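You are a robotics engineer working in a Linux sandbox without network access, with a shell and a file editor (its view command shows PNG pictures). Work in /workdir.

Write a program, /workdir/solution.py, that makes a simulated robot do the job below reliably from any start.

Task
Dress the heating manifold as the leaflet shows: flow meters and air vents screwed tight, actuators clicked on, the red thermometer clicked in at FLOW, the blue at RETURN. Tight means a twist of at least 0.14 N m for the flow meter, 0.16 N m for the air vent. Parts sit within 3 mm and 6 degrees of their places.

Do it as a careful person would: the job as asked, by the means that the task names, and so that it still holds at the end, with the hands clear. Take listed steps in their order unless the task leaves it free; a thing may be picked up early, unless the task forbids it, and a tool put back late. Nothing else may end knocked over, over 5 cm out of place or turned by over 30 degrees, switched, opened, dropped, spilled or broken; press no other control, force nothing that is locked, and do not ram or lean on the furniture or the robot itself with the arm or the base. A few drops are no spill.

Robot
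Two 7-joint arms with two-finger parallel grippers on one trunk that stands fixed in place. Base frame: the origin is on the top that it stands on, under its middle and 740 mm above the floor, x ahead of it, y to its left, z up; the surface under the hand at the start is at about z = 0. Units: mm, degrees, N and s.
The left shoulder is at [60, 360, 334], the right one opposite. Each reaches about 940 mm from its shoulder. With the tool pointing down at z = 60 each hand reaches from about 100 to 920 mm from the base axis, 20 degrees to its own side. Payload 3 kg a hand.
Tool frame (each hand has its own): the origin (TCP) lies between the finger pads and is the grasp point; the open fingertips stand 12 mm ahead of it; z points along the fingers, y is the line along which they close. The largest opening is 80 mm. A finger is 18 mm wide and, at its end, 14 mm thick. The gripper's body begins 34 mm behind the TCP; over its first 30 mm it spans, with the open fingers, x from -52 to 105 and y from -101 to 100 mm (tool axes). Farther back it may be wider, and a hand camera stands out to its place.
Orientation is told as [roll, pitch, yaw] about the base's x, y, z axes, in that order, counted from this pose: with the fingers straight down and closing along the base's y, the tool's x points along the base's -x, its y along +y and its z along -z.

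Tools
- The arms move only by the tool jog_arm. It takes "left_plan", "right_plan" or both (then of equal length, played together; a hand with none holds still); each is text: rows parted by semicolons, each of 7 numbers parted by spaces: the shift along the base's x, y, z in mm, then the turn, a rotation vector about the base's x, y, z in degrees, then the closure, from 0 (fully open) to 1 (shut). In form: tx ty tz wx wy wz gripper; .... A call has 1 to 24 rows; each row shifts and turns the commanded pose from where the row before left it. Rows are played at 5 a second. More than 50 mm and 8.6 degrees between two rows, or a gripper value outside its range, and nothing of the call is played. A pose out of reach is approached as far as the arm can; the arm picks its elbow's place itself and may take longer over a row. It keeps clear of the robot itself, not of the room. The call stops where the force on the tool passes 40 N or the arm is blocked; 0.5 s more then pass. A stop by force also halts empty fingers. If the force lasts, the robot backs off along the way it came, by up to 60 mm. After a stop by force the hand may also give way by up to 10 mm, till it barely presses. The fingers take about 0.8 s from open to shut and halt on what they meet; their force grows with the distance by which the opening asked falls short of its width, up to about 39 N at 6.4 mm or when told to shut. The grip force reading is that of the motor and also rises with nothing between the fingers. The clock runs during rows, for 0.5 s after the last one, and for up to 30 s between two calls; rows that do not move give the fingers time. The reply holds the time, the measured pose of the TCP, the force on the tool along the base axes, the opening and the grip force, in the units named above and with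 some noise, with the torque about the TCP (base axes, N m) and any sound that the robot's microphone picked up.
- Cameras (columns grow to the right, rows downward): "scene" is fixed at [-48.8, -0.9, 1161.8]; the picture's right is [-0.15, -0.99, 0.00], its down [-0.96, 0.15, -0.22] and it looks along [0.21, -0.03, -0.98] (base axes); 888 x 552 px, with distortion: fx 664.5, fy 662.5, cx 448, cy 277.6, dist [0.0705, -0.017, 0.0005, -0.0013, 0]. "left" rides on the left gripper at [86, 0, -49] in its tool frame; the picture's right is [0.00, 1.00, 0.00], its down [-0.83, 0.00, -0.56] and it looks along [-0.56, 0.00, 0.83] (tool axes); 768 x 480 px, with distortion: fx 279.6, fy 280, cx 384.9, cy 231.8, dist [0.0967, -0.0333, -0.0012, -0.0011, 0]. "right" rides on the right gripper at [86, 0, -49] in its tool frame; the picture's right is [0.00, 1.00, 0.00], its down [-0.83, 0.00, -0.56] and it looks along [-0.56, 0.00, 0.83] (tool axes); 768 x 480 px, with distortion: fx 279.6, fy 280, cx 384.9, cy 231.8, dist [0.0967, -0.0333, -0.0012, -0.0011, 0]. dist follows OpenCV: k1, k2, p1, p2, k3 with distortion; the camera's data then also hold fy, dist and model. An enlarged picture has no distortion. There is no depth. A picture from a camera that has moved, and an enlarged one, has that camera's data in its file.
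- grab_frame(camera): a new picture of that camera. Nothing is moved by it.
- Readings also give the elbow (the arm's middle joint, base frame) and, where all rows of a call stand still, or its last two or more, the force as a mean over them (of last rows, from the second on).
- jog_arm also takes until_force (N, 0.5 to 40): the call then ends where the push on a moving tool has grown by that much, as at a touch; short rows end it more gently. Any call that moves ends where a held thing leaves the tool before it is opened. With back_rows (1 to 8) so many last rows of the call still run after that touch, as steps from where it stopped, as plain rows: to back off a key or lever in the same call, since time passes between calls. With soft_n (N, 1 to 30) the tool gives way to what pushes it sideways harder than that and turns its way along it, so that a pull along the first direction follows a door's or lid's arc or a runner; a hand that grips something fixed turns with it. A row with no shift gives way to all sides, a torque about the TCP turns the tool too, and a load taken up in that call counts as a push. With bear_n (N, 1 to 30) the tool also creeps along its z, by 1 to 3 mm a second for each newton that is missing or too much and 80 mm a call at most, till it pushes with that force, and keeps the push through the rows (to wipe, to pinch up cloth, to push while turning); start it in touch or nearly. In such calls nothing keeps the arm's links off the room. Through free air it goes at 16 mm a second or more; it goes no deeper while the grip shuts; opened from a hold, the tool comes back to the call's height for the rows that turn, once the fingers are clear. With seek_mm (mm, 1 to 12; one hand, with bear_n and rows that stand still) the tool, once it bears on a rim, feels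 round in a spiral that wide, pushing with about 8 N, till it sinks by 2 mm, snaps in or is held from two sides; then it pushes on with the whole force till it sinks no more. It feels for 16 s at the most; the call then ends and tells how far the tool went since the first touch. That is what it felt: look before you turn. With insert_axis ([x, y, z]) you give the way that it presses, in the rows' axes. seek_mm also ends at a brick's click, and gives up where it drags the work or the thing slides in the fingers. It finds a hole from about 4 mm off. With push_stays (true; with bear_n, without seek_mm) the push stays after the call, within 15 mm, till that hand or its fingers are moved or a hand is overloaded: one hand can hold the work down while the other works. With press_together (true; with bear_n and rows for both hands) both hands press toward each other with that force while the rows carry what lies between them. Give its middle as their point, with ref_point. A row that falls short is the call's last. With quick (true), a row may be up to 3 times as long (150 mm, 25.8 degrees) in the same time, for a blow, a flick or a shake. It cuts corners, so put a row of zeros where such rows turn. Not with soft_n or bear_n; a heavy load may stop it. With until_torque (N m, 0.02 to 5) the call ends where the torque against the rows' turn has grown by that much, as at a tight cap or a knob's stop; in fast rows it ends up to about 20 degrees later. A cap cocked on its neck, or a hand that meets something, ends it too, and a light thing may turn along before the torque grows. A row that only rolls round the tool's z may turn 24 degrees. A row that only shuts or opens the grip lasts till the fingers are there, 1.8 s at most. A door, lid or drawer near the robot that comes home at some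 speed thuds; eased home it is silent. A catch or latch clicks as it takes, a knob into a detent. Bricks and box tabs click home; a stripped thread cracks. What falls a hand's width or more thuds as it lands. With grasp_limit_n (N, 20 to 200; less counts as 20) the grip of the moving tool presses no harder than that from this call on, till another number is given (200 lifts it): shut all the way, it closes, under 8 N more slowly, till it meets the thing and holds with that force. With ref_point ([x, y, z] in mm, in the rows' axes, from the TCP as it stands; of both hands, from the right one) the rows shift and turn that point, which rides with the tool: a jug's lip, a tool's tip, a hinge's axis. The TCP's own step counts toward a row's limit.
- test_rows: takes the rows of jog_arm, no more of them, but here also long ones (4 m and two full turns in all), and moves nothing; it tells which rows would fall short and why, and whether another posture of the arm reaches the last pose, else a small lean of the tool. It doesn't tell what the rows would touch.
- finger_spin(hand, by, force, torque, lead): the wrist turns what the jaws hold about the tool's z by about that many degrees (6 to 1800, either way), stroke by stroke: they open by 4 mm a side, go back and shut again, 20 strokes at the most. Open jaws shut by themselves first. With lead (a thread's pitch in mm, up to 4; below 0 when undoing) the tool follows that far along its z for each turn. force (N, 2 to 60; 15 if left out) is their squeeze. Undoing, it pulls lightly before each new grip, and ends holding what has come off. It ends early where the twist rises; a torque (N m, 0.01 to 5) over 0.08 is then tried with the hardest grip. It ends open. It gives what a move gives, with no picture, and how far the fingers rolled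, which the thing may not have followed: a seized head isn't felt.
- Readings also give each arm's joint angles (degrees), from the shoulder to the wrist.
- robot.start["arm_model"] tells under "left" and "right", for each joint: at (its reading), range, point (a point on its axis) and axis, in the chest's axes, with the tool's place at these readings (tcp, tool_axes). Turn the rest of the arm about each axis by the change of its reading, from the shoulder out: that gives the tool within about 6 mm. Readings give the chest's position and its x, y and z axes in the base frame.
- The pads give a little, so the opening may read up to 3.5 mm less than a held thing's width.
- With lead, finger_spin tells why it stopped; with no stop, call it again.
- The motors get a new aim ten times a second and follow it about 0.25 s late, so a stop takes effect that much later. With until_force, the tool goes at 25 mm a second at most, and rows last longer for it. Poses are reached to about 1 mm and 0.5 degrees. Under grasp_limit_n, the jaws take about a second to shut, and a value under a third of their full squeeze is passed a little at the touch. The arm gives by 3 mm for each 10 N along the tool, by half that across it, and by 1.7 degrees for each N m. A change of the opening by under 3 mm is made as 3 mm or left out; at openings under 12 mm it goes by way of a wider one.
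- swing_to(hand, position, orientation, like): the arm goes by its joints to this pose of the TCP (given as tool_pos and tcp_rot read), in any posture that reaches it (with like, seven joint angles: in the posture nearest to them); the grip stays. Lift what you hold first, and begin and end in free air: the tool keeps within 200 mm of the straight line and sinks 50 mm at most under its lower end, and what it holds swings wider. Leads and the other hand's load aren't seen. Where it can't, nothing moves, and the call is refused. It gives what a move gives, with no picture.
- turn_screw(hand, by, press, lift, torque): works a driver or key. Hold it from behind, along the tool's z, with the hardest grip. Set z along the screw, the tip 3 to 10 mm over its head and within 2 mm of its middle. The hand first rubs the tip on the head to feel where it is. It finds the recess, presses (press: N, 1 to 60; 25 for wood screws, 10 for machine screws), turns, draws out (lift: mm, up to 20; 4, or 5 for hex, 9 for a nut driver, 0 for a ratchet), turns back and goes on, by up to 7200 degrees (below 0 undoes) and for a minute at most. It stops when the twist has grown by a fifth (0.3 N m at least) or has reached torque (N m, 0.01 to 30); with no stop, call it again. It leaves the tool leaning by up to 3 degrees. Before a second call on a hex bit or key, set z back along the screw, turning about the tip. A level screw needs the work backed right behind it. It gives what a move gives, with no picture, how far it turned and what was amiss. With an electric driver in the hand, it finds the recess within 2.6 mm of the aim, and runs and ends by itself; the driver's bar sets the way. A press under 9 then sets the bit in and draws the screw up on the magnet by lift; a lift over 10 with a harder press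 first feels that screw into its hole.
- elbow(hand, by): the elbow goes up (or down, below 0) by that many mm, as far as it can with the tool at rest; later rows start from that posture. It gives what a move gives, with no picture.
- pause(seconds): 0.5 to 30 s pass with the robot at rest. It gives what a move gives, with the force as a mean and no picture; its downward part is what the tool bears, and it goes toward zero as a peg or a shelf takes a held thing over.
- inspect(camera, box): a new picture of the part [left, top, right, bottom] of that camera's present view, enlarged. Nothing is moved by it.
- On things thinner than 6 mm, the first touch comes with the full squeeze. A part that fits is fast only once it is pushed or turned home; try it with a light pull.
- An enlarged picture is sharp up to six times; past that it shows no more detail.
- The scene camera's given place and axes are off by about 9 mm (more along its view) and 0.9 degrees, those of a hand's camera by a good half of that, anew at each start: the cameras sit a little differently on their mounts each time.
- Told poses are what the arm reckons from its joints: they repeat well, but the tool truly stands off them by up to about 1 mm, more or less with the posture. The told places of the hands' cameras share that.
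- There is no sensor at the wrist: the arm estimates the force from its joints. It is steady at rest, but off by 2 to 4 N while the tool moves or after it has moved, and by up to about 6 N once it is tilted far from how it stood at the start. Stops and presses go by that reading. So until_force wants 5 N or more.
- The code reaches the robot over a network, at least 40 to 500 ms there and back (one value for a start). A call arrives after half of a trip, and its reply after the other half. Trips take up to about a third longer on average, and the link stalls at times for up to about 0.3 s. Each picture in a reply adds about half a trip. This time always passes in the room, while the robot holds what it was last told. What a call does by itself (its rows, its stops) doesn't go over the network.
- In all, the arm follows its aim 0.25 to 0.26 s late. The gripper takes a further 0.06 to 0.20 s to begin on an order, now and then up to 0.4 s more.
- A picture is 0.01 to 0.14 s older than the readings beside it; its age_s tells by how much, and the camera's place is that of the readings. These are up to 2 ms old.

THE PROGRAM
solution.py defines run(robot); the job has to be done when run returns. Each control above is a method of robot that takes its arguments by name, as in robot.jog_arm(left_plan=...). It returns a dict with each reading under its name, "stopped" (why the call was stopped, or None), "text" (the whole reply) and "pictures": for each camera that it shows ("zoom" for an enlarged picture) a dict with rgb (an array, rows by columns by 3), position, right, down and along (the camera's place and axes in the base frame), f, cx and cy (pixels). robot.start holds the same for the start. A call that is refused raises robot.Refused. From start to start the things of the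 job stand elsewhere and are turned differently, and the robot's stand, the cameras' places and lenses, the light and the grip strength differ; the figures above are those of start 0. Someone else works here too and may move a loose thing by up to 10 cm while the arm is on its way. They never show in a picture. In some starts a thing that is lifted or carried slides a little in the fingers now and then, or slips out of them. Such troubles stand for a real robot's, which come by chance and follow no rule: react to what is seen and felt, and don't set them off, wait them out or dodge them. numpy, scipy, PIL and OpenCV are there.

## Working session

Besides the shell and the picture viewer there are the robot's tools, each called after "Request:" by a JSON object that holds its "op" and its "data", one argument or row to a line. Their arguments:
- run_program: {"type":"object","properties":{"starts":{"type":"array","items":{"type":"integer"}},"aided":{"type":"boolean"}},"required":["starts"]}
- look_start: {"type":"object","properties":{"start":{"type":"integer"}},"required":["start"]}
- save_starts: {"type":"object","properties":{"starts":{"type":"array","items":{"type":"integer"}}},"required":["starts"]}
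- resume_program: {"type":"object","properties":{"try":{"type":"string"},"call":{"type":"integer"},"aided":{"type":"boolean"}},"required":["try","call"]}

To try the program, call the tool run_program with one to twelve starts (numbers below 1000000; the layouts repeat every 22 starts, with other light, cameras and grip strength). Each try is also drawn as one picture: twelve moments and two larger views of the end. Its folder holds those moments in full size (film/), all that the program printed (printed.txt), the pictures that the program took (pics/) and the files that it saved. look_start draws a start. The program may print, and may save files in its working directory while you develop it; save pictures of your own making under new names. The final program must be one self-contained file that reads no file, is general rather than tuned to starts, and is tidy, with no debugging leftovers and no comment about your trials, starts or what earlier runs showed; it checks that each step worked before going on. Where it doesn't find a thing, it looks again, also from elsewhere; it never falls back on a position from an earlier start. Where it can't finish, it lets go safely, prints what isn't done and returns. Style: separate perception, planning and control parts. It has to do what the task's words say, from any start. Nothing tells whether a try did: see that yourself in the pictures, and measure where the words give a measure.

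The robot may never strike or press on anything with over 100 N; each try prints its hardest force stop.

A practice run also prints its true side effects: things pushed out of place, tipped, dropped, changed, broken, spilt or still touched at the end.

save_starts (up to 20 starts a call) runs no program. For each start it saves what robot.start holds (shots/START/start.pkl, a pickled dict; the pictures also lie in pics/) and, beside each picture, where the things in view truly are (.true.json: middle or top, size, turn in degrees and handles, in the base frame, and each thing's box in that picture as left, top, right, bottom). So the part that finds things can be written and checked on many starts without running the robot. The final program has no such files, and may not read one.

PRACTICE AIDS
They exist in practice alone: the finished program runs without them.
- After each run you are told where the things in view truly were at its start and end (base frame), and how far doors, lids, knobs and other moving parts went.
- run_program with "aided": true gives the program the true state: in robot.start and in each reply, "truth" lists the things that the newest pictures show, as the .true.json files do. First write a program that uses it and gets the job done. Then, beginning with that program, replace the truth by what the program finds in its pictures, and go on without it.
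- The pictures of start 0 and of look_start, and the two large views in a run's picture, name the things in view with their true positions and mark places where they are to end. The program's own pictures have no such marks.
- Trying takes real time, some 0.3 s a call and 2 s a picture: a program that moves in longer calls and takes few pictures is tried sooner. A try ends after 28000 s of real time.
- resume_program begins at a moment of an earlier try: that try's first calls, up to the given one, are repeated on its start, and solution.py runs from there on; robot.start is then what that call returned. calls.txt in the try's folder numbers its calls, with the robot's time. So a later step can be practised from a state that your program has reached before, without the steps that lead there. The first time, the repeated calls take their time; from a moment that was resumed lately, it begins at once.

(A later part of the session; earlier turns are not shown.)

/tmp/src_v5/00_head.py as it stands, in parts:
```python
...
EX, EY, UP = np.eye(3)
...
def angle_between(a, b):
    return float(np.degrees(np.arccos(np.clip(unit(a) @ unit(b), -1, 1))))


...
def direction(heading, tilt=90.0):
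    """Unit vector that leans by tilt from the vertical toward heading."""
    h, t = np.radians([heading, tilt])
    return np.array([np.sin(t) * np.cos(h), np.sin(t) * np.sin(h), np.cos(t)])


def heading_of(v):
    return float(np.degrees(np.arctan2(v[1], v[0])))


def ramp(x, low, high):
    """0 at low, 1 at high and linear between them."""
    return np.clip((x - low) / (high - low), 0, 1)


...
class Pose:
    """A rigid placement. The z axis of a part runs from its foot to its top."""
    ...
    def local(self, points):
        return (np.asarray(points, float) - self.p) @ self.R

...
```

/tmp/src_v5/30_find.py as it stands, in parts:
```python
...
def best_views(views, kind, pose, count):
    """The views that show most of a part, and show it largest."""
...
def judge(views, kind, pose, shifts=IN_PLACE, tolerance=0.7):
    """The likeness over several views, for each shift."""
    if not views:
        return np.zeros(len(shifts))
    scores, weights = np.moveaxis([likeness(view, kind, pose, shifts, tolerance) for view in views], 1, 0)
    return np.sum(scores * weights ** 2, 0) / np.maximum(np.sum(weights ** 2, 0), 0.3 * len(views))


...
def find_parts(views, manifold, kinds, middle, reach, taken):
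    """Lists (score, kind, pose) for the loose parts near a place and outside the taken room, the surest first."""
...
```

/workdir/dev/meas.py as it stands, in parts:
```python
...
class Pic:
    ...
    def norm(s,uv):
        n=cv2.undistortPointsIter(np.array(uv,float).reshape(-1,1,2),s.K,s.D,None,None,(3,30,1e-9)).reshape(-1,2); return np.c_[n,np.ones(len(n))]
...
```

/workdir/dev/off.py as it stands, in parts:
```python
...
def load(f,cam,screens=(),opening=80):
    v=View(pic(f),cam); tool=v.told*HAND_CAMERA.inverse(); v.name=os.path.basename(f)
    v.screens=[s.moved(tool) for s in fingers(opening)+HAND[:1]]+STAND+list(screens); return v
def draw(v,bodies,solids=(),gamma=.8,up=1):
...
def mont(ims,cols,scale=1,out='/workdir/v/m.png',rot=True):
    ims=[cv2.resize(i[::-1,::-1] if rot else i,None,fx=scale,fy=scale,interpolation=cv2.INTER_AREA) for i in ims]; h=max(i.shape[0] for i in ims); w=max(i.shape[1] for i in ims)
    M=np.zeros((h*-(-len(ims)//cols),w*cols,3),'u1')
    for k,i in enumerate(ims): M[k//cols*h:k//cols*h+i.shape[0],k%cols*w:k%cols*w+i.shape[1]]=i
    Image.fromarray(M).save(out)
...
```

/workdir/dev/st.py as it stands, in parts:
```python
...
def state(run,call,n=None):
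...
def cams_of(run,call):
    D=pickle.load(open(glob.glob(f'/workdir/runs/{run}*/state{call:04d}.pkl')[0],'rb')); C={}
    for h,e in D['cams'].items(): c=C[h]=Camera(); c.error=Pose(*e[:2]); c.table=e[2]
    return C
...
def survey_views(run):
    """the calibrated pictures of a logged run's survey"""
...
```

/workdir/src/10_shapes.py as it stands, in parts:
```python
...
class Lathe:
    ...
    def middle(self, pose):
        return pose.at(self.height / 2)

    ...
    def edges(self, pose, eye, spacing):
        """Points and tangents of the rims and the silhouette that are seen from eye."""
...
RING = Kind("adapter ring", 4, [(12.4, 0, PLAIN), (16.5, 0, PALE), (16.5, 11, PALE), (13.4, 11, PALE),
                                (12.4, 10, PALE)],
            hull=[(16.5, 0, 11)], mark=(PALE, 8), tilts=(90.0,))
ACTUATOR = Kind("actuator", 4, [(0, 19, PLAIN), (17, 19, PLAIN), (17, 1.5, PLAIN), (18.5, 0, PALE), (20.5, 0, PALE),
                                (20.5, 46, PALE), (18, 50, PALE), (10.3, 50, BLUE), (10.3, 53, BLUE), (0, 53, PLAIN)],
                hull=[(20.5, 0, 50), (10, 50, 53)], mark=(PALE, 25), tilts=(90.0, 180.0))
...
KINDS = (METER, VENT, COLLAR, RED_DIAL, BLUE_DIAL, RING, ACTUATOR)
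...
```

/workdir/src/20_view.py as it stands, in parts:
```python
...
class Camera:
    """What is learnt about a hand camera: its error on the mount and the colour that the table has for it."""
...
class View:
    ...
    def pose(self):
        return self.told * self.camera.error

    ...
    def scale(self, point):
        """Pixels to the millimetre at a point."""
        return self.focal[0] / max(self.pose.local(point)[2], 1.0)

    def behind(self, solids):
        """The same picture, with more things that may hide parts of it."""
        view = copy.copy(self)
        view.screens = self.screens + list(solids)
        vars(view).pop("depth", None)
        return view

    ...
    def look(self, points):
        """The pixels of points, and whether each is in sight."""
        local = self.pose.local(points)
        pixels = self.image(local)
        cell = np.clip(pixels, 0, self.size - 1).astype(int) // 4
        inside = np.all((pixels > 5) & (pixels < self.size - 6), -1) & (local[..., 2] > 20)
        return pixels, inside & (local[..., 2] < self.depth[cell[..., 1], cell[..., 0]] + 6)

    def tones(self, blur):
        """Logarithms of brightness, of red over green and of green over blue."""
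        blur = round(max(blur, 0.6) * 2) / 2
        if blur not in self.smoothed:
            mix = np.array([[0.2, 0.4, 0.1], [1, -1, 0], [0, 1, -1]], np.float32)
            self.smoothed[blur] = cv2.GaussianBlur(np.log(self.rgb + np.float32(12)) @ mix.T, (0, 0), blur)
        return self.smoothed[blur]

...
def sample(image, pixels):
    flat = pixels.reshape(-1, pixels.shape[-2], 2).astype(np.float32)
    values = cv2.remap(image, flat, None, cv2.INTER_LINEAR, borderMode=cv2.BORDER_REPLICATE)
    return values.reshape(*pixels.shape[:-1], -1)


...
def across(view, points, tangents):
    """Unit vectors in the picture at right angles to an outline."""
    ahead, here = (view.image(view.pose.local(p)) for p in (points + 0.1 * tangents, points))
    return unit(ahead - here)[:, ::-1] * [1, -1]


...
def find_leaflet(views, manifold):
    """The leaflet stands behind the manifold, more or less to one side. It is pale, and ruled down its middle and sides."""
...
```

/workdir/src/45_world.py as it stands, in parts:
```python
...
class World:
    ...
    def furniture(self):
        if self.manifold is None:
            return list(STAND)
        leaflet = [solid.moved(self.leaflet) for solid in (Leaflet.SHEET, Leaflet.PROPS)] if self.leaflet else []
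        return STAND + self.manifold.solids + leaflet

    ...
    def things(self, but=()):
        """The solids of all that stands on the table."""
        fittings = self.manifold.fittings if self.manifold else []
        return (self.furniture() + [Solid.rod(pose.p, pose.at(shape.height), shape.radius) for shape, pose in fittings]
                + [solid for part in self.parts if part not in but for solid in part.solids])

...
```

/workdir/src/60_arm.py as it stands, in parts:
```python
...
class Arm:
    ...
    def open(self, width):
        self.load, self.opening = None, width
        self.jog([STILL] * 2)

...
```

```bash
cd /workdir && cat src/20_view.py
```

```text
# ======================================================================================
# Perception
# ======================================================================================


class Camera:
    """What is learnt about a hand camera: its error on the mount and the colour that the table has for it."""

    def __init__(self):
        self.error = Pose(np.zeros(3))
        self.table = None


class View:
    """One picture, the camera's place and the known solids that may hide things in it."""

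    def __init__(self, picture, camera, screens=()):
        self.rgb, self.camera, self.screens = picture["rgb"], camera, list(screens)
        axes = np.transpose([picture["right"], picture["down"], picture["along"]])
        self.told = Pose(picture["position"], Rotation.from_matrix(axes).as_matrix())
        self.focal = np.array([picture["f"], picture.get("fy", picture["f"])])
        self.centre = np.array([picture["cx"], picture["cy"]])
        self.lens = np.array(picture.get("dist", np.zeros(5)), float)
        self.size = np.array(self.rgb.shape[1::-1])
        self.smoothed = {}

    @property
    def pose(self):
        return self.told * self.camera.error

    def image(self, local):
        """Pixels of points that are given in the camera's frame."""
        depth = np.maximum(local[..., 2], 1.0)
        x, y = local[..., 0] / depth, local[..., 1] / depth
        k1, k2, p1, p2, k3 = self.lens
        r2 = np.minimum(x * x + y * y, 2.6)
        gain = 1 + r2 * (k1 + r2 * (k2 + r2 * k3))
        bent = [x * gain + 2 * p1 * x * y + p2 * (r2 + 2 * x * x), y * gain + 2 * p2 * x * y + p1 * (r2 + 2 * y * y)]
        return np.stack(bent, -1) * self.focal + self.centre

    def rays(self, pixels):
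        matrix = np.array([[self.focal[0], 0, self.centre[0]], [0, self.focal[1], self.centre[1]], [0, 0, 1]])
        flat = cv2.undistortPoints(np.reshape(pixels, (-1, 1, 2)).astype(float), matrix, self.lens)[:, 0]
        return np.c_[flat, np.ones(len(flat))] @ self.pose.R.T

    def on_level(self, pixels, z):
        rays = self.rays(pixels)
        return self.pose.p + rays * ((z - self.pose.p[2]) / np.minimum(rays[:, 2:], -1e-6))

    def scale(self, point):
        """Pixels to the millimetre at a point."""
        return self.focal[0] / max(self.pose.local(point)[2], 1.0)

    def behind(self, solids):
        """The same picture, with more things that may hide parts of it."""
        view = copy.copy(self)
        view.screens = self.screens + list(solids)
        vars(view).pop("depth", None)
        return view

    @cached_property
    def depth(self):
        """How far the sight is free, at every fourth pixel."""
        columns, rows = (np.arange(2, size, 4) for size in self.size)
        rays, free = self.rays(grid(rows, columns)[:, ::-1]), np.full(len(rows) * len(columns), 1e4)
        for solid in self.screens:
            free = np.minimum(free, solid.first_hit(self.pose.p, rays))
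        return cv2.erode(free.reshape(len(rows), -1).astype(np.float32), np.ones((3, 3)))

    def look(self, points):
        """The pixels of points, and whether each is in sight."""
        local = self.pose.local(points)
        pixels = self.image(local)
        cell = np.clip(pixels, 0, self.size - 1).astype(int) // 4
        inside = np.all((pixels > 5) & (pixels < self.size - 6), -1) & (local[..., 2] > 20)
        return pixels, inside & (local[..., 2] < self.depth[cell[..., 1], cell[..., 0]] + 6)

    def tones(self, blur):
        """Logarithms of brightness, of red over green and of green over blue."""
        blur = round(max(blur, 0.6) * 2) / 2
        if blur not in self.smoothed:
            mix = np.array([[0.2, 0.4, 0.1], [1, -1, 0], [0, 1, -1]], np.float32)
            self.smoothed[blur] = cv2.GaussianBlur(np.log(self.rgb + np.float32(12)) @ mix.T, (0, 0), blur)
        return self.smoothed[blur]

    @cached_property
    def colours(self):
        """For each pixel, how much it looks like BRASS, RED, BLUE and PALE; the table is the reference."""
        red, yellow = np.moveaxis(self.tones(1)[..., 1:] - self.camera.table, -1, 0)
        is_red, is_blue = ramp(red - 0.3 * yellow, 0.2, 0.45), ramp(red + yellow, -0.7, -0.95)
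        is_brass = ramp(yellow, 0.12, 0.35) * (1 - is_red)
        is_pale = ramp(red + yellow, -0.1, -0.25) * (1 - is_blue) * (1 - is_red)
        return np.dstack([is_brass, is_red, is_blue, is_pale]).astype(np.float32)


def sample(image, pixels):
    flat = pixels.reshape(-1, pixels.shape[-2], 2).astype(np.float32)
    values = cv2.remap(image, flat, None, cv2.INTER_LINEAR, borderMode=cv2.BORDER_REPLICATE)
    return values.reshape(*pixels.shape[:-1], -1)


def learn_table(camera, views):
    """Most of the ground in front of the robot is bare table."""
    ground = grid(np.arange(150, 600, 10), np.arange(-550, 550, 10), [0])
    tones = []
    for view in views:
        pixels, seen = view.look(ground)
        tones.append(sample(view.tones(1), pixels)[seen, 1:])
    camera.table = np.median(np.vstack(tones), 0)


def across(view, points, tangents):
    """Unit vectors in the picture at right angles to an outline."""
    ahead, here = (view.image(view.pose.local(p)) for p in (points + 0.1 * tangents, points))
    return unit(ahead - here)[:, ::-1] * [1, -1]


def match_edges(view, shape, pose, reach):
    """Pairs points of a shape's outline with the nearest clear edges in the picture."""
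    scale = view.scale(pose.at(shape.height / 2))
    points, tangents = shape.edges(pose, view.pose.p, max(1.0, 1.5 / scale))
    pixels, seen = view.look(points)
    if seen.sum() < 10:
        return None
    points, pixels, normals = points[seen], pixels[seen], across(view, points[seen], tangents[seen])
    reach = max(reach * scale, 1.0)
    steps = np.arange(-np.ceil(2 * reach) - 2, np.ceil(2 * reach) + 3) / 2
    line = pixels[:, None] + normals[:, None] * steps[:, None]
    beside = normals[:, None, ::-1] * [1, -1] * max(0.4 * scale, 0.7)
    tones = view.tones(min(0.4 * scale, 1.5))
    profile = sum(sample(tones, line + side * beside) for side in (-1, 0, 1)) / 3
    slope = np.linalg.norm(profile[:, 2:] - profile[:, :-2], axis=2)
    before, here, after, steps = slope[:, :-2], slope[:, 1:-1], slope[:, 2:], steps[2:-2]
    merit = np.minimum(here, 0.3) * ((here > before) & (here >= after)) * np.exp(-(steps / reach) ** 2)
    best = np.arange(len(points)), merit.argmax(1)
    bend = np.minimum(before[best] - 2 * here[best] + after[best], -1e-9)
    found = pixels + normals * (steps[best[1]] + 0.25 * (before[best] - after[best]) / bend)[:, None]
    clear = merit[best] > 0.012
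    return pose.local(points[clear]), normals[clear], found[clear], reach


def fit(arrange, spreads, reaches):
    """Finds the numbers with which outlines lie best on the edges in their pictures.

    arrange(numbers) lists (view, shape, pose); the numbers start at zero and are expected within spreads."""
    spreads, numbers = np.array(spreads, float), np.zeros(len(spreads))
    for reach in reaches:
        matches = [match_edges(*sighting, reach) for sighting in arrange(numbers)]

        def misses(trial):
            rows = [np.zeros(0)]
            for (view, _, pose), match in zip(arrange(trial), matches):
                if match:
                    points, normals, found, pixels = match
                    rows.append(np.sum((view.image(view.pose.local(pose(points))) - found) * normals, 1) / pixels)
            return np.concatenate(rows) * 2.5

        miss = misses(numbers)
        slopes = np.column_stack([(misses(numbers + step) - miss) / 0.01 for step in np.diag(spreads) * 0.01])
        change = np.zeros(len(spreads))
        for _ in range(4):
            weighted = slopes.T / (1 + (miss + slopes @ change) ** 2) / 10
            change = -np.linalg.solve(weighted @ slopes + np.eye(len(change)), weighted @ miss + numbers / spreads)
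        numbers = numbers + change * spreads
    return numbers


def flat_pose(x, y, heading):
    return Pose([x, y, 0], turn(heading * UP))


def find_manifold(views):
    """Slides the pattern of brass fittings and bare steel over the pictures."""
    plain = Manifold(Pose(-Manifold.MIDDLE * [1, 1, 0]))
    brass = np.array([pose.at(shape.height / 2) for shape, pose in plain.fittings])
    steel = plain.pose(grid([plain.RETURN, plain.FLOW], [25, -25, -75, -125, -185], [plain.BAR]))
    xs, ys = np.arange(0, 720, 3.0), np.arange(-600, 600, 3.0)
    maps = []
    for colour, level in ((BRASS, brass[0, 2]), (PALE, plain.BAR)):
        looks = [(view, *view.look(grid(xs, ys, [level]).reshape(len(xs), -1, 3))) for view in views]
        total = sum(sample(view.colours, pixels)[..., colour] * seen for view, pixels, seen in looks)
        maps.append(cv2.GaussianBlur(total / (sum(seen for *_, seen in looks) + 0.1), (0, 0), 1.5).astype(np.float32))
    best = (0.0, None)
    for heading in span(60, 3):
        score = 1.0
        for image, points in zip(maps, (brass, steel)):
            shifts = np.round(flat_pose(0, 0, heading)(points)[:, :2] / 3).astype(int)
            score = score * sum(np.roll(image, -shift, (0, 1)) for shift in shifts) / len(shifts)
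        i, j = np.unravel_index(score.argmax(), score.shape)
        if score[i, j] > best[0]:
            best = (score[i, j], flat_pose(xs[i], ys[j], heading) * plain.pose)
    return Manifold(best[1]) if best[0] > 0.3 else None


def align_view(view, manifold):
    """The shift of the manifold, over the table and toward the camera, with which its fittings look most like brass."""
    toward = unit(view.pose.p - manifold.pose(Manifold.MIDDLE))
    shifts = grid(span(24, 1.5), span(24, 1.5), span(30, 6)) @ np.array([EX, EY, toward])
    score = np.zeros(len(shifts))
    for shape, pose in manifold.fittings:
        points, _, areas = shape.skin(pose, view.pose.p, 4.0)
        pixels = view.image(view.pose.local(points + shifts[:, None]))
        score += sample(view.colours, pixels)[..., BRASS] @ (areas * view.look(points)[1])
    return shifts[score.argmax()]


def outline_match(views, manifold):
    """How much of the fittings' outlines lies on edges of the pictures."""
    matches = [edge_match(view, shape, pose, IN_PLACE, 0.4)[0] for view in (view.behind([]) for view in views)
               for shape, pose in manifold.fittings if view.look(shape.middle(pose)[None])[1][0]]
    return sum(matches) / max(len(matches), 12)


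def calibrate(camera, views, manifold):
    """Finds the error of one camera's mount together with the manifold's exact pose."""
    camera.error, feet = Pose(np.zeros(3)), np.array([pose.p for _, pose in manifold.fittings])
    views = [view for view in (view.behind([]) for view in views) if view.look(feet + 10 * UP)[1].sum() >= 8]
    targets = [unit(view.pose.local(feet + align_view(view, manifold))) for view in views]
    spreads = np.array([10, 10, 3, 8, 8, 12, 0.7, 0.7, 0.7])

    def arrange(numbers):
        camera.error = Pose(numbers[3:6], turn(numbers[6:]))
        return Manifold(manifold.pose * flat_pose(*numbers[:3]))

    def misses(numbers):
        points = np.array([pose.p for _, pose in arrange(numbers).fittings])
        rows = [(unit(view.pose.local(points)) - target).ravel() * 100 for view, target in zip(views, targets)]
        return np.concatenate([*rows, numbers / spreads])

    def polish(rough):
        fresh = [view.behind([]) for view in views]

        def sightings(numbers):
            fittings = arrange(rough + numbers).fittings
            return [(view, shape, pose) for view in fresh for shape, pose in fittings]

        return rough + fit(sightings, spreads, (3, 2.5, 2, 1.5, 1, 0.7, 0.7))

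    return arrange(polish(polish(least_squares(misses, np.zeros(len(spreads)), loss="soft_l1").x)))


def find_leaflet(views, manifold):
    """The leaflet stands behind the manifold, more or less to one side. It is pale, and ruled down its middle and sides."""

    def mean_over(poses, points, image_of):
        looks = [(view, *view.look(np.array([pose(points) for pose in poses]))) for view in views]
        total = sum(sample(image_of(view), pixels)[..., 0] * seen for view, pixels, seen in looks)
        return np.mean(total / (sum(seen for *_, seen in looks) + 0.1), 1)

    def paleness(poses, points):
        return mean_over(poses, points, lambda view: view.colours[..., PALE] - 0.5)

    def thin_lines(view):
        return np.minimum(cv2.morphologyEx(view.tones(0.6)[..., 0], cv2.MORPH_BLACKHAT, np.ones((5, 5))), 0.08)

    poses = [manifold.pose * Leaflet.USUAL * Pose(y * EY) for y in span(600, 2)]
    pale = paleness(poses, grid([0], [0], [10, 25, 40, 55]))
    pose = poses[np.convolve(pale, np.ones(int(Leaflet.width / 2)), "same").argmax()]
    poses = [pose.turned(turn(angle * UP), pose.p).shifted(x * EX) for x, angle in grid(span(30, 1), span(8, 0.4))]
    pose = poses[np.argmax(paleness(poses, Leaflet.FOOT + 3 * UP) - paleness(poses, Leaflet.FOOT - 3 * UP))]
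    poses = [pose * Pose(y * EY) for y in span(25, 1)]
    return poses[mean_over(poses, Leaflet.RULES, thin_lines).argmax()]
```

```bash
cd /workdir && export OMP_NUM_THREADS=1 OPENBLAS_NUM_THREADS=1 && cat > /tmp/q.py <<'E'
exec(open('/workdir/dev/st.py').read())
run='044_start59'
w0,W=survey_views(run); lf=find_leaflet(W,w0.manifold); print(lf.p,heading_of(lf.R[:,0]))
w,A=state(run,1175); w.leaflet=lf; C=cams_of(run,1175)
d='/workdir/runs/'+run
calls=[(int(l.split()[0]),l.split()[-1]) for l in open(d+'/calls.txt') if l.split() and l.split()[-1] in('inspect','grab_frame')]
fs=sorted((f for f in glob.glob(d+'/pics/*.png') if '/000_' not in f),key=lambda f:int(os.path.basename(f).split('_')[0]))
for lo,hi in ((1021,1031),(1031,1086),(1200,1254),(1254,1304),(1304,1357)):
    V=[load(f,C[f[:-4].split('_')[-1]],w.furniture()) for f,(c,k) in zip(fs,calls) if lo<=c<hi and k=='grab_frame']
    F=find_parts(V,w.manifold,[ACTUATOR],w.manifold.pose([75,52,0]),(385,730),w.things())
    print(lo,len(V),[(round(s,2),k.middle(p).round().tolist(),round(heading_of(p.axis)),round(angle_between(p.axis,UP))) for s,k,p in F])
    if lo==1021: ims=[draw(v,[],w.furniture()[-2:]) for v in V]
    if lo==1031: ims+=[draw(v,[],w.furniture()[-2:]) for v in V if v.name.endswith('right.png')][:4]
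mont(ims,2,1)
E
python3 /tmp/q.py
```

```text
[508.24  -1.27   0.  ] -0.7645346074545738
1021 2 [(0.76, [394.0, -289.0, 20.0], 8, 90), (0.53, [636.0, -172.0, 20.0], 63, 90), (0.47, [446.0, -445.0, 20.0], -93, 90)]
1031 14 [(0.8, [394.0, -290.0, 20.0], 10, 90), (0.67, [264.0, -271.0, 20.0], 41, 90), (0.65, [558.0, 596.0, 20.0], 138, 90), (0.64, [613.0, -198.0, 20.0], 138, 90), (0.55, [638.0, -172.0, 20.0], 60, 90), (0.46, [713.0, 381.0, 20.0], 46, 90)]
1200 14 [(0.62, [712.0, -474.0, 20.0], -48, 90), (0.51, [657.0, -188.0, 20.0], 89, 90)]
1254 14 [(0.57, [628.0, -195.0, 20.0], 46, 90), (0.56, [704.0, 234.0, 20.0], -89, 90), (0.5, [583.0, 192.0, 20.0], -2, 90), (0.49, [666.0, -328.0, 20.0], 86, 90)]
1304 14 [(0.67, [557.0, 592.0, 20.0], 138, 90), (0.62, [614.0, -199.0, 20.0], 139, 90), (0.5, [661.0, 187.0, 20.0], -90, 90), (0.47, [698.0, 374.0, 20.0], -47, 90)]
```

View /workdir/v/m.png

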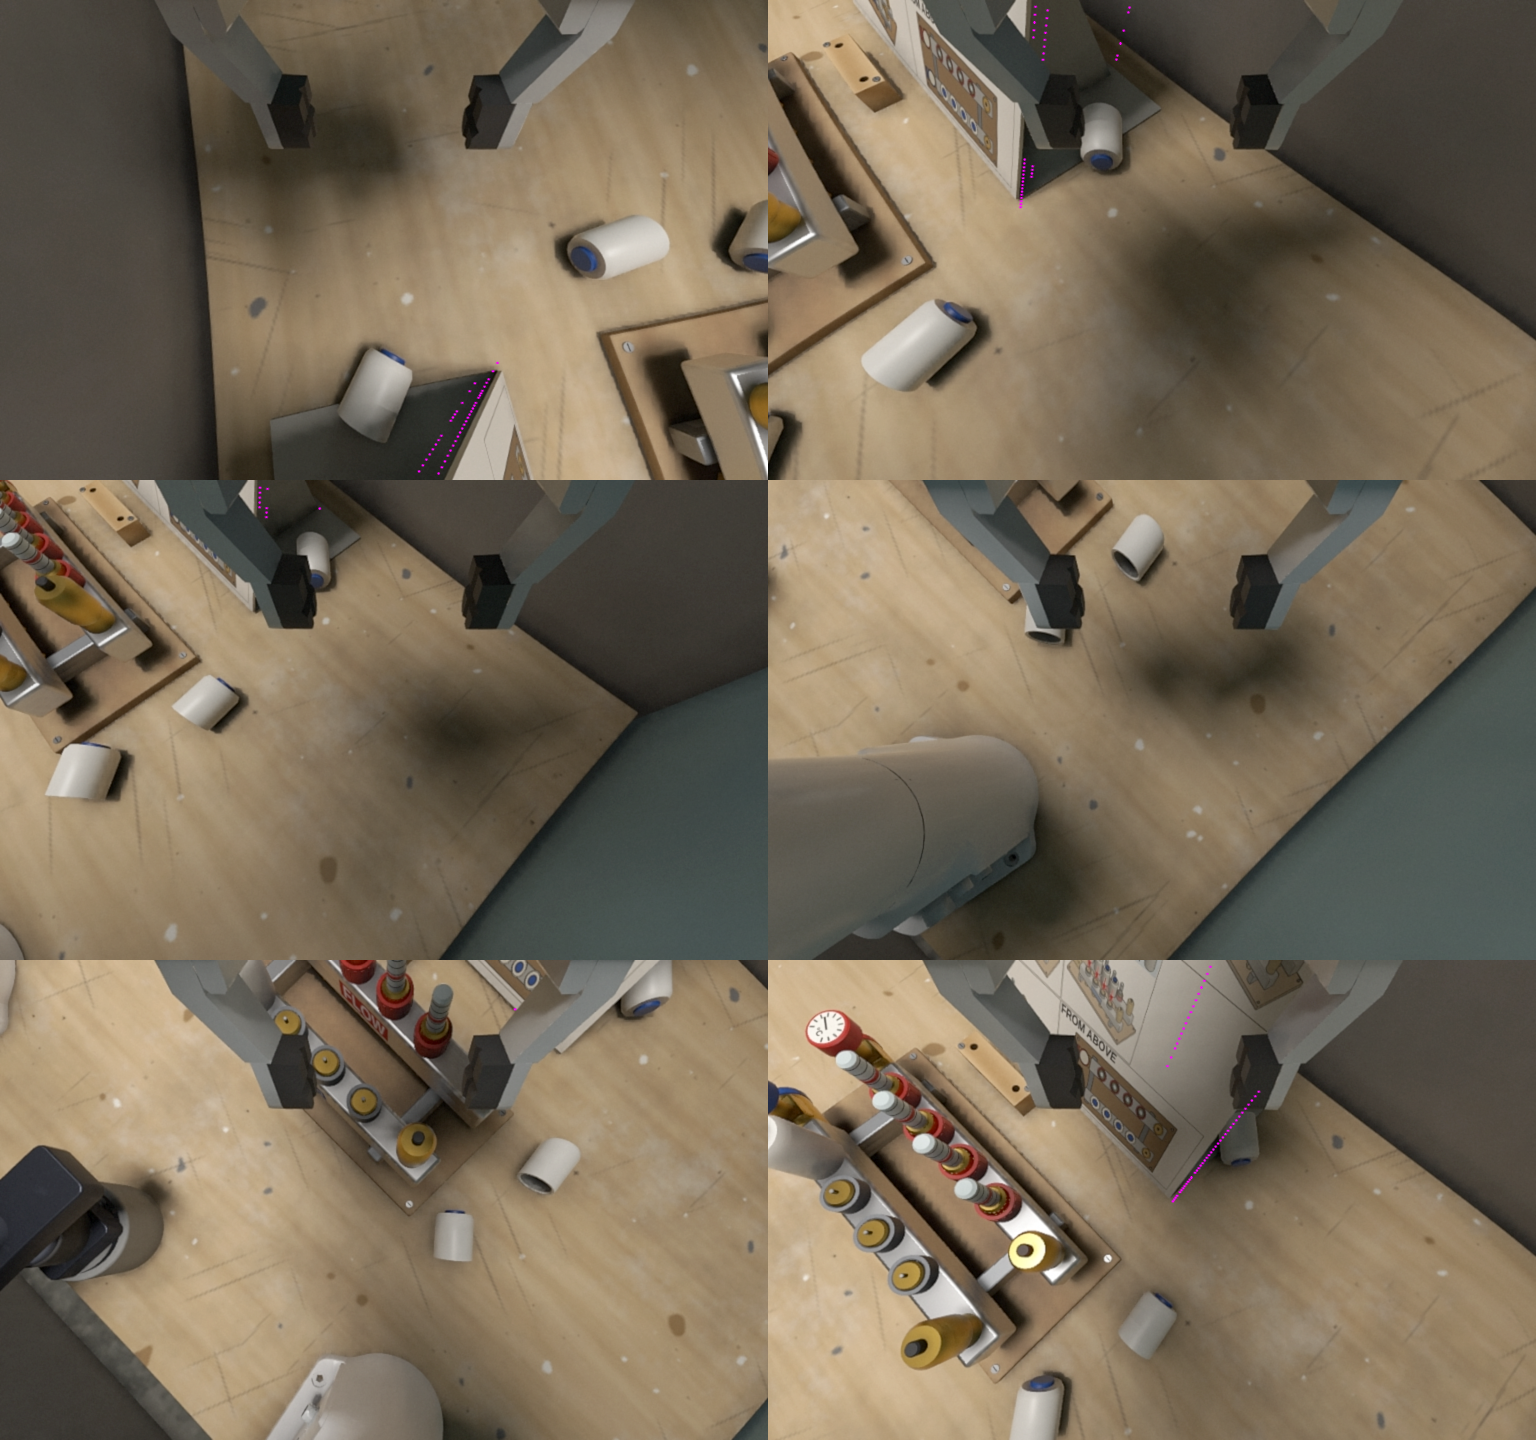

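```bash
cd /workdir && export OMP_NUM_THREADS=1 OPENBLAS_NUM_THREADS=1 && cat > dev/cands.py <<'E'
# candidates of the survey of logged runs, labelled by the parts that those runs found
exec(open('/workdir/dev/st.py').read())
from multiprocessing import Pool
RUNS=[os.path.basename(os.path.dirname(f)) for f in sorted(glob.glob('/workdir/runs/0[34]*/world.pkl')) if os.path.exists(f[:-9]+'log.txt') and re.search(r'\[(\d+)\] RECOUNT',open(f[:-9]+'log.txt').read()) and open(f[:-9]+'log.txt').read(3) in('[0]','[1]')]
def views_of(run):
    w,_=state(run,0); d=glob.glob(f'/workdir/runs/{run}*')[0]; D=pickle.load(open(d+'/world.pkl','rb')); C={}
    for h,e in D['cams'].items(): c=C[h]=Camera(); c.error=Pose(*e[:2]); c.table=e[2]
    last=int(re.search(r'\[(\d+)\] RECOUNT',open(d+'/log.txt').read())[1])
    n=sum(1 for l in open(d+'/calls.txt') if l.split() and l.split()[-1] in('inspect','grab_frame') and int(l.split()[0])<=last)
    fs=sorted((f for f in glob.glob(d+'/pics/*.png') if '/000_' not in f),key=lambda f:int(os.path.basename(f).split('_')[0]))[:n]
    V=[];W=[];side=None
    for f in fs:
        t=f[:-4].split('_')[-1]
        if t=='scene': continue
        side=t if t in C else side; V.append(load(f,C[side],w.manifold.solids))
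        if t in C: W.append(V[-1])
    w.leaflet=find_leaflet(W,w.manifold)
    return w,[v.behind(w.furniture()) for v in V]
def one(run):
    w,V=views_of(run); true=w.parts; w.parts=[]; t=time.time()
    F=find_parts(V,w.manifold,KINDS,w.manifold.pose([75,52,0]),(385,730),w.things()); out=[]
    for s,k,p in F:
        ok=any(q.kind is k and np.linalg.norm(q.middle-k.middle(p))<8 for q in true); out.append((k.name,ok,s,p.p,p.R))
    return run,out,len(true),time.time()-t
if __name__=='__main__':
    A={}
    with Pool(2) as P:
        for run,out,n,t in P.imap(one,RUNS):
            A[run]=out; print(run,n,sum(o[1] for o in out),'%.0fs'%t,'; '.join(f"{k.name.split()[-1][:4]} min %.2f"%min([o[2] for o in out if o[0]==k.name and o[1]] or [0])+''.join(' F%.2f'%o[2] for o in out if o[0]==k.name and not o[1]) for k in KINDS),flush=True)
    pickle.dump(A,open('/tmp/cands.pkl','wb'))
E
timeout 570 python3 dev/cands.py
```

```text
035_start26 20 20 53s mete min 0.72; vent min 0.72; coll min 0.93; ther min 0.85; ther min 0.84; ring min 0.72; actu min 0.72 F0.54
035_start27 20 20 56s mete min 0.73; vent min 0.76; coll min 0.96; ther min 0.89; ther min 0.91; ring min 0.69 F0.50; actu min 0.73 F0.59
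035_start35 20 20 58s mete min 0.67; vent min 0.66; coll min 0.85; ther min 0.86; ther min 0.85; ring min 0.67; actu min 0.63 F0.63
037_start45 20 20 58s mete min 0.77; vent min 0.79; coll min 0.90; ther min 0.94; ther min 0.84; ring min 0.63 F0.52 F0.48 F0.45; actu min 0.64
037_start48 20 20 54s mete min 0.68; vent min 0.79; coll min 0.91; ther min 0.90; ther min 0.85; ring min 0.72 F0.48 F0.46 F0.45; actu min 0.72 F0.46
037_start49 20 20 57s mete min 0.68; vent min 0.71; coll min 0.86; ther min 0.84; ther min 0.86; ring min 0.62 F0.54 F0.47; actu min 0.74 F0.56
037_start57 20 20 52s mete min 0.76; vent min 0.69; coll min 0.94; ther min 0.94; ther min 0.85; ring min 0.72; actu min 0.74 F0.62
039_start44 20 19 51s mete min 0.57; vent min 0.61; coll min 0.77; ther min 0.83; ther min 0.66; ring min 0.62 F0.53 F0.52; actu min 0.53 F0.51 F0.48
039_start46 20 20 56s mete min 0.75; vent min 0.70; coll min 0.93; ther min 0.96; ther min 0.88; ring min 0.68 F0.47 F0.46; actu min 0.75 F0.52
039_start47 20 20 49s mete min 0.76; vent min 0.75; coll min 0.94; ther min 0.95; ther min 0.88; ring min 0.73 F0.46; actu min 0.73 F0.56
039_start50 18 15 51s mete min 0.77 F0.57; vent min 0.63; coll min 0.72; ther min 0.56; ther min 0.65; ring min 0.48; actu min 0.50 F0.54 F0.53 F0.49
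039_start51 20 20 52s mete min 0.72; vent min 0.66; coll min 0.90; ther min 0.91; ther min 0.87; ring min 0.68 F0.47 F0.47; actu min 0.68
041_start44 20 20 51s mete min 0.67; vent min 0.67; coll min 0.87; ther min 0.92; ther min 0.84; ring min 0.61 F0.57 F0.48; actu min 0.67 F0.49 F0.45
041_start50 20 20 54s mete min 0.77; vent min 0.82; coll min 0.94; ther min 0.96; ther min 0.90; ring min 0.80 F0.52 F0.48; actu min 0.72 F0.49 F0.46
041_start52 20 20 51s mete min 0.73; vent min 0.67; coll min 0.89; ther min 0.92; ther min 0.88; ring min 0.66; actu min 0.71 F0.61
041_start53 20 20 53s mete min 0.79; vent min 0.77; coll min 0.95; ther min 0.97; ther min 0.88; ring min 0.74; actu min 0.73 F0.58
041_start54 20 20 50s mete min 0.77; vent min 0.75; coll min 0.93; ther min 0.96; ther min 0.89; ring min 0.78 F0.45; actu min 0.72
044_start55 20 20 49s mete min 0.75; vent min 0.75; coll min 0.90; ther min 0.91; ther min 0.88; ring min 0.75; actu min 0.76 F0.64
044_start56 20 20 50s mete min 0.71; vent min 0.66; coll min 0.93; ther min 0.94; ther min 0.89; ring min 0.71 F0.52 F0.48; actu min 0.73 F0.50
044_start58 20 20 48s mete min 0.69; vent min 0.73; coll min 0.90; ther min 0.86; ther min 0.85; ring min 0.64 F0.46; actu min 0.73 F0.65
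```

```bash
cd /workdir && export OMP_NUM_THREADS=1 OPENBLAS_NUM_THREADS=1 && cat > /tmp/q.py <<'E'
exec(open('/workdir/dev/cands.py').read().rsplit("if __name__",1)[0])
A=pickle.load(open('/tmp/cands.pkl','rb'))
def crops(run):
    w,V=views_of(run); out=[]
    for n,ok,s,p,R in A[run]:
        k=KN[n]; P=Pose(p,R)
        if k in (RING,ACTUATOR) and (not ok and s>.49 or ok and s<.66) and run not in('039_start50',):
            v=best_views(V,k,P,1)[0]; px=v.look(k.middle(P)[None])[0][0]; sc=v.scale(P.p); h=45*sc
            im=cv2.getRectSubPix(v.rgb,(int(2*h),int(2*h)),tuple(map(float,px))); z=200/int(2*h); im=cv2.resize(im,(200,200),interpolation=cv2.INTER_CUBIC)
            e,seen=v.look(k.edges(P,v.pose.p,3)[0])
            for u in (e[seen]-px)*z+100: cv2.circle(im,(int(u[0]*16),int(u[1]*16)),8,(0,255,0),-1,cv2.LINE_AA,4)
            cv2.putText(im,f"{'T' if ok else 'F'} {s:.2f} {run[-2:]} {w.manifold.pose.local(p)[:2].round().astype(int).tolist()}",(2,14),0,.45,(255,255,0) if ok else (255,0,0),1,cv2.LINE_AA); out.append(im)
    return out
with Pool(2) as P: I=sum(P.map(crops,list(A)),[])
print(len(I)); mont(I,8,rot=False)
E
python3 /tmp/q.py
```

```text
Traceback (most recent call last):
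  File "/tmp/q.py", line 2, in <module>
    A=pickle.load(open('/tmp/cands.pkl','rb'))
                  ~~~~^^^^^^^^^^^^^^^^^^^^^^^
FileNotFoundError: [Errno 2] No such file or directory: '/tmp/cands.pkl'
```

View /workdir/v/m.png

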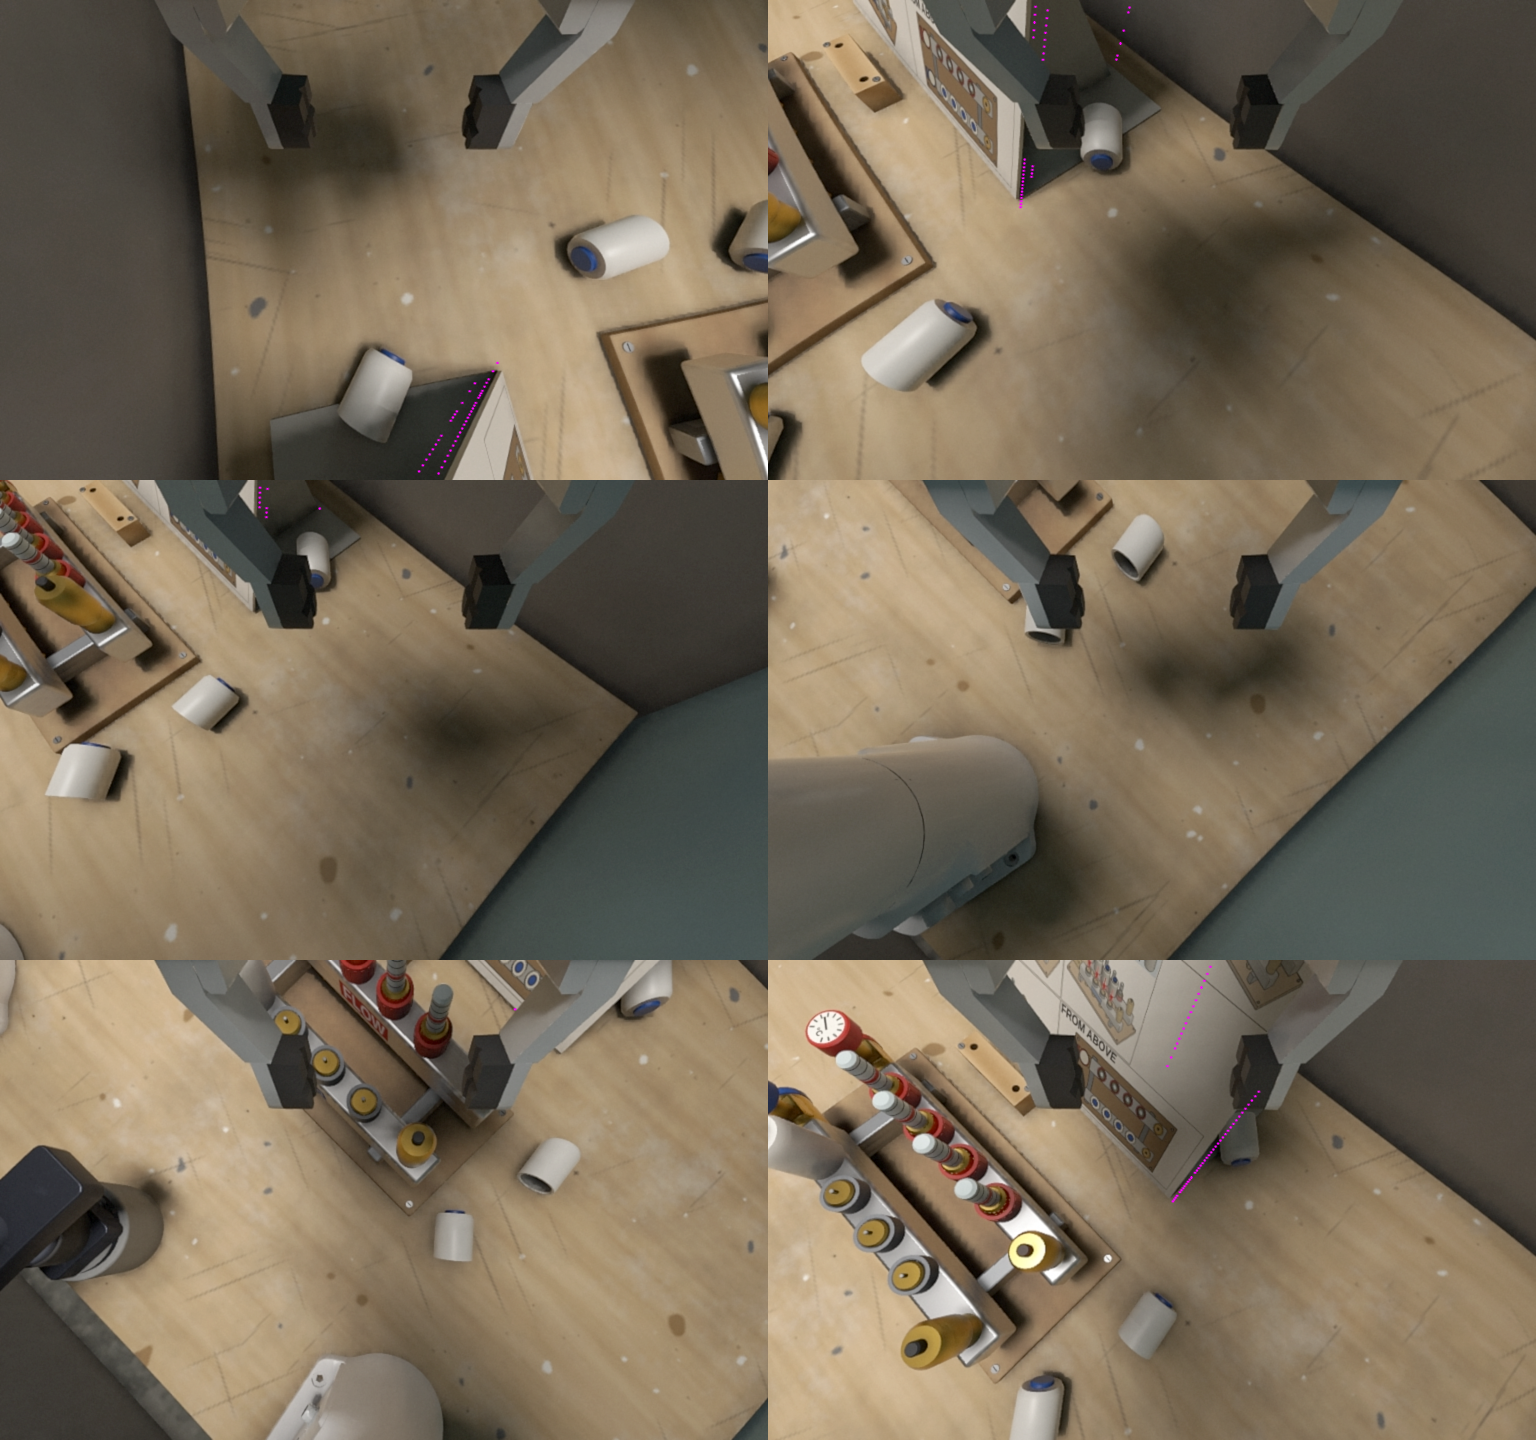

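```bash
cd /workdir && export OMP_NUM_THREADS=1 OPENBLAS_NUM_THREADS=1 && python3 - <<'E'
s=open('dev/cands.py').read()
s=s.replace("true=w.parts; w.parts=[]; t=time.time()","true=[p for p in w.parts if p.kind in K]; w.parts=[p for p in w.parts if p.kind not in K]; t=time.time()").replace("w.manifold,KINDS,","w.manifold,K,").replace("for k in KINDS),flush","for k in K),flush").replace("def views_of","K=[RING,ACTUATOR]; RUNS=[r for r in RUNS if r not in('039_start50','039_start44')]\ndef views_of")
open('dev/cands.py','w').write(s)
E
timeout 570 python3 dev/cands.py | tail -4 && python3 /tmp/q.py
```

```text
044_start56 8 8 37s ring min 0.71 F0.52 F0.48; actu min 0.73 F0.50
044_start58 8 8 34s ring min 0.64 F0.46; actu min 0.73 F0.65
044_start59 8 8 36s ring min 0.73 F0.55; actu min 0.70 F0.52
044_start60 8 8 36s ring min 0.73; actu min 0.72 F0.50
32
```

View /workdir/v/m.png

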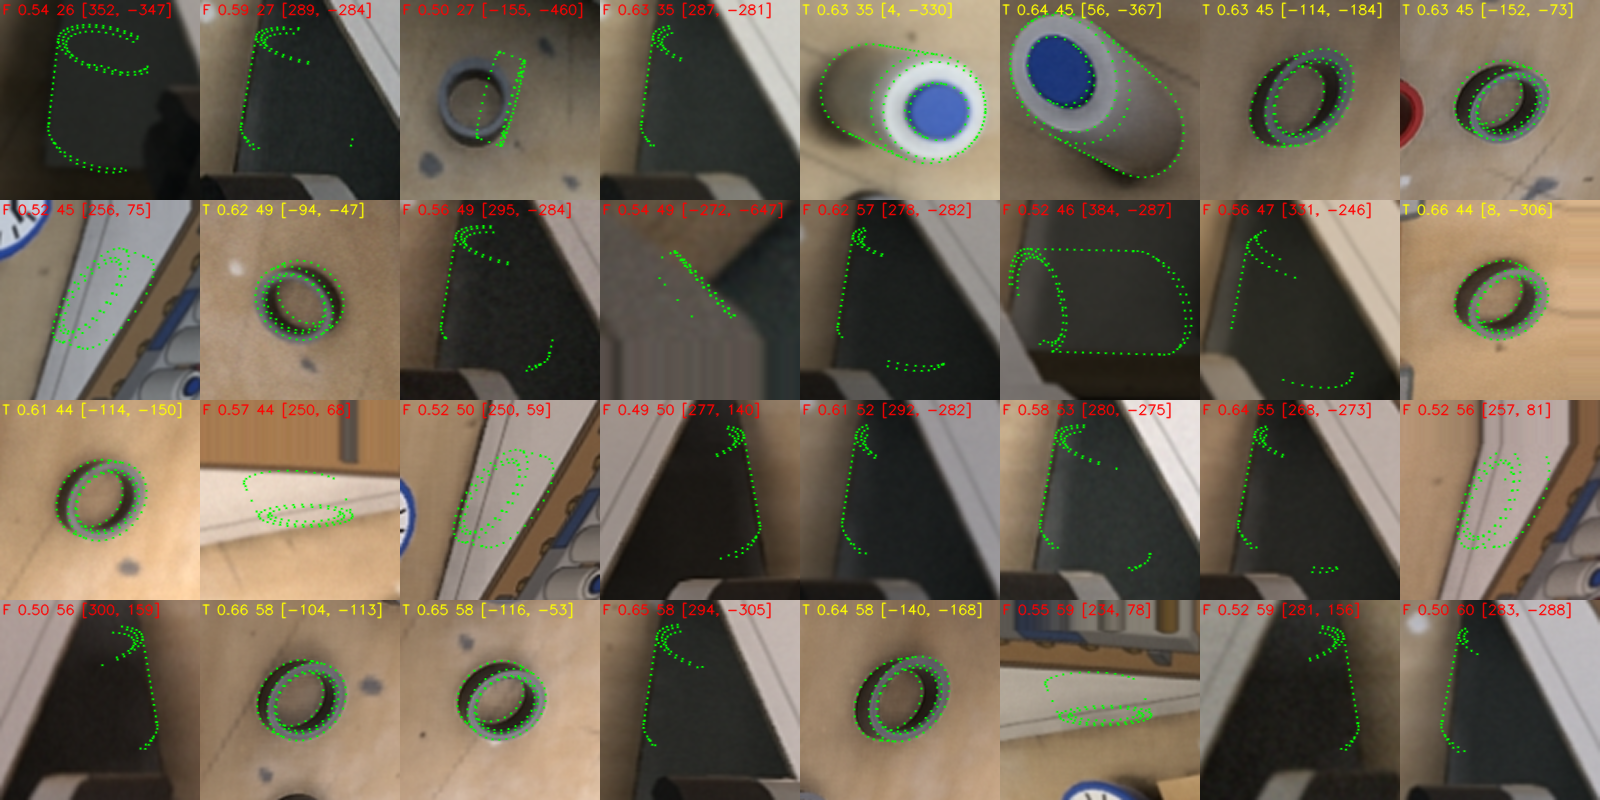

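```bash
cd /workdir && export OMP_NUM_THREADS=1 OPENBLAS_NUM_THREADS=1 && cat > /tmp/q.py <<'E'
exec(open('/workdir/dev/cands.py').read().rsplit("if __name__",1)[0])
A=pickle.load(open('/tmp/cands.pkl','rb'))
def allround(view,kind,pose,tolerance=.7,pw=2):
    points, tangents = kind.edges(pose, view.pose.p, 3.5)
    pixels, seen = view.look(points[None])
    scale = view.scale(kind.middle(pose)); blur = max(tolerance * scale, 1.0)
    n=across(view, points, tangents); normals = n * 1.3 * blur; tones = view.tones(blur * 0.8)
    over, along = (np.linalg.norm(sample(tones, pixels + way) - sample(tones, pixels - way), axis=2) for way in (normals, normals[:, ::-1] * [1, -1]))
    flat = pixels[0] / scale
    w = 1 / np.sum(ramp(np.linalg.norm(flat - flat[:, None], axis=2), 3, 0), 1)
    m=(ramp(over - 2 * along, 0.01, 0.1)*seen)[0]
    out=n*np.sign(np.sum(n*(flat-flat.mean(0)),1))[:,None]
    D=np.array([direction(a)[:2] for a in range(0,360,30)]); S=np.maximum(out@D.T,0)**pw*w[:,None]
    D2=(out@D.T)**2*w[:,None]
    return (m@S/S.sum(0)).min(),(m@D2/D2.sum(0)).min(),m@w/w.sum()
def feats(run):
    w,V=views_of(run); out=[]
    C=[(KN[n],ok,s,Pose(p,R)) for n,ok,s,p,R in A[run]]+[(p.kind,True,None,p.pose) for p in w.parts if p.kind not in K]
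    for k,ok,s,P in C:
        ch=best_views(V,k,P,4); f=np.array([allround(v,k,P) for v in ch]); out.append((run,k.name,ok,s or float(judge(ch,k,P)[0]),*f.max(0),*f[0]))
    return out
with Pool(2) as P: R=sum(P.map(feats,list(A)),[])
for k in KINDS:
  for ok in (True,False):
    X=np.array([r[3:] for r in R if r[1]==k.name and r[2]==ok])
    if len(X): print(k.name[:14].ljust(14),ok,len(X),'min' if ok else 'max',X.min(0) if ok else X.max(0),'q',np.percentile(X,10 if ok else 90,axis=0))
E
python3 /tmp/q.py
```

```text
flow meter     True 80 min [0.65 0.5  0.58 0.6  0.27 0.34 0.45] q [0.69 0.58 0.62 0.66 0.44 0.51 0.57]
air vent       True 40 min [0.66 0.32 0.43 0.52 0.02 0.26 0.3 ] q [0.68 0.39 0.44 0.57 0.32 0.42 0.52]
locking collar True 80 min [0.85 0.89 0.9  0.93 0.48 0.54 0.62] q [0.9  0.94 0.95 0.97 0.88 0.92 0.95]
red thermomete True 20 min [0.81 0.78 0.86 0.9  0.64 0.7  0.77] q [0.85 0.84 0.9  0.94 0.71 0.74 0.78]
blue thermomet True 20 min [0.79 0.84 0.88 0.9  0.2  0.4  0.6 ] q [0.84 0.86 0.93 0.95 0.36 0.63 0.69]
adapter ring   True 80 min [0.61 0.72 0.75 0.86 0.31 0.34 0.58] q [0.66 0.81 0.85 0.9  0.67 0.75 0.8 ]
adapter ring   False 23 max [0.57 0.56 0.62 0.67 0.55 0.59 0.66] q [0.53 0.52 0.56 0.63 0.41 0.47 0.57]
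actuator       True 80 min [0.63 0.44 0.55 0.66 0.06 0.28 0.33] q [0.71 0.5  0.61 0.7  0.35 0.52 0.61]
actuator       False 19 max [0.65 0.02 0.16 0.23 0.02 0.16 0.23] q [0.63 0.   0.13 0.2  0.   0.13 0.2 ]
```

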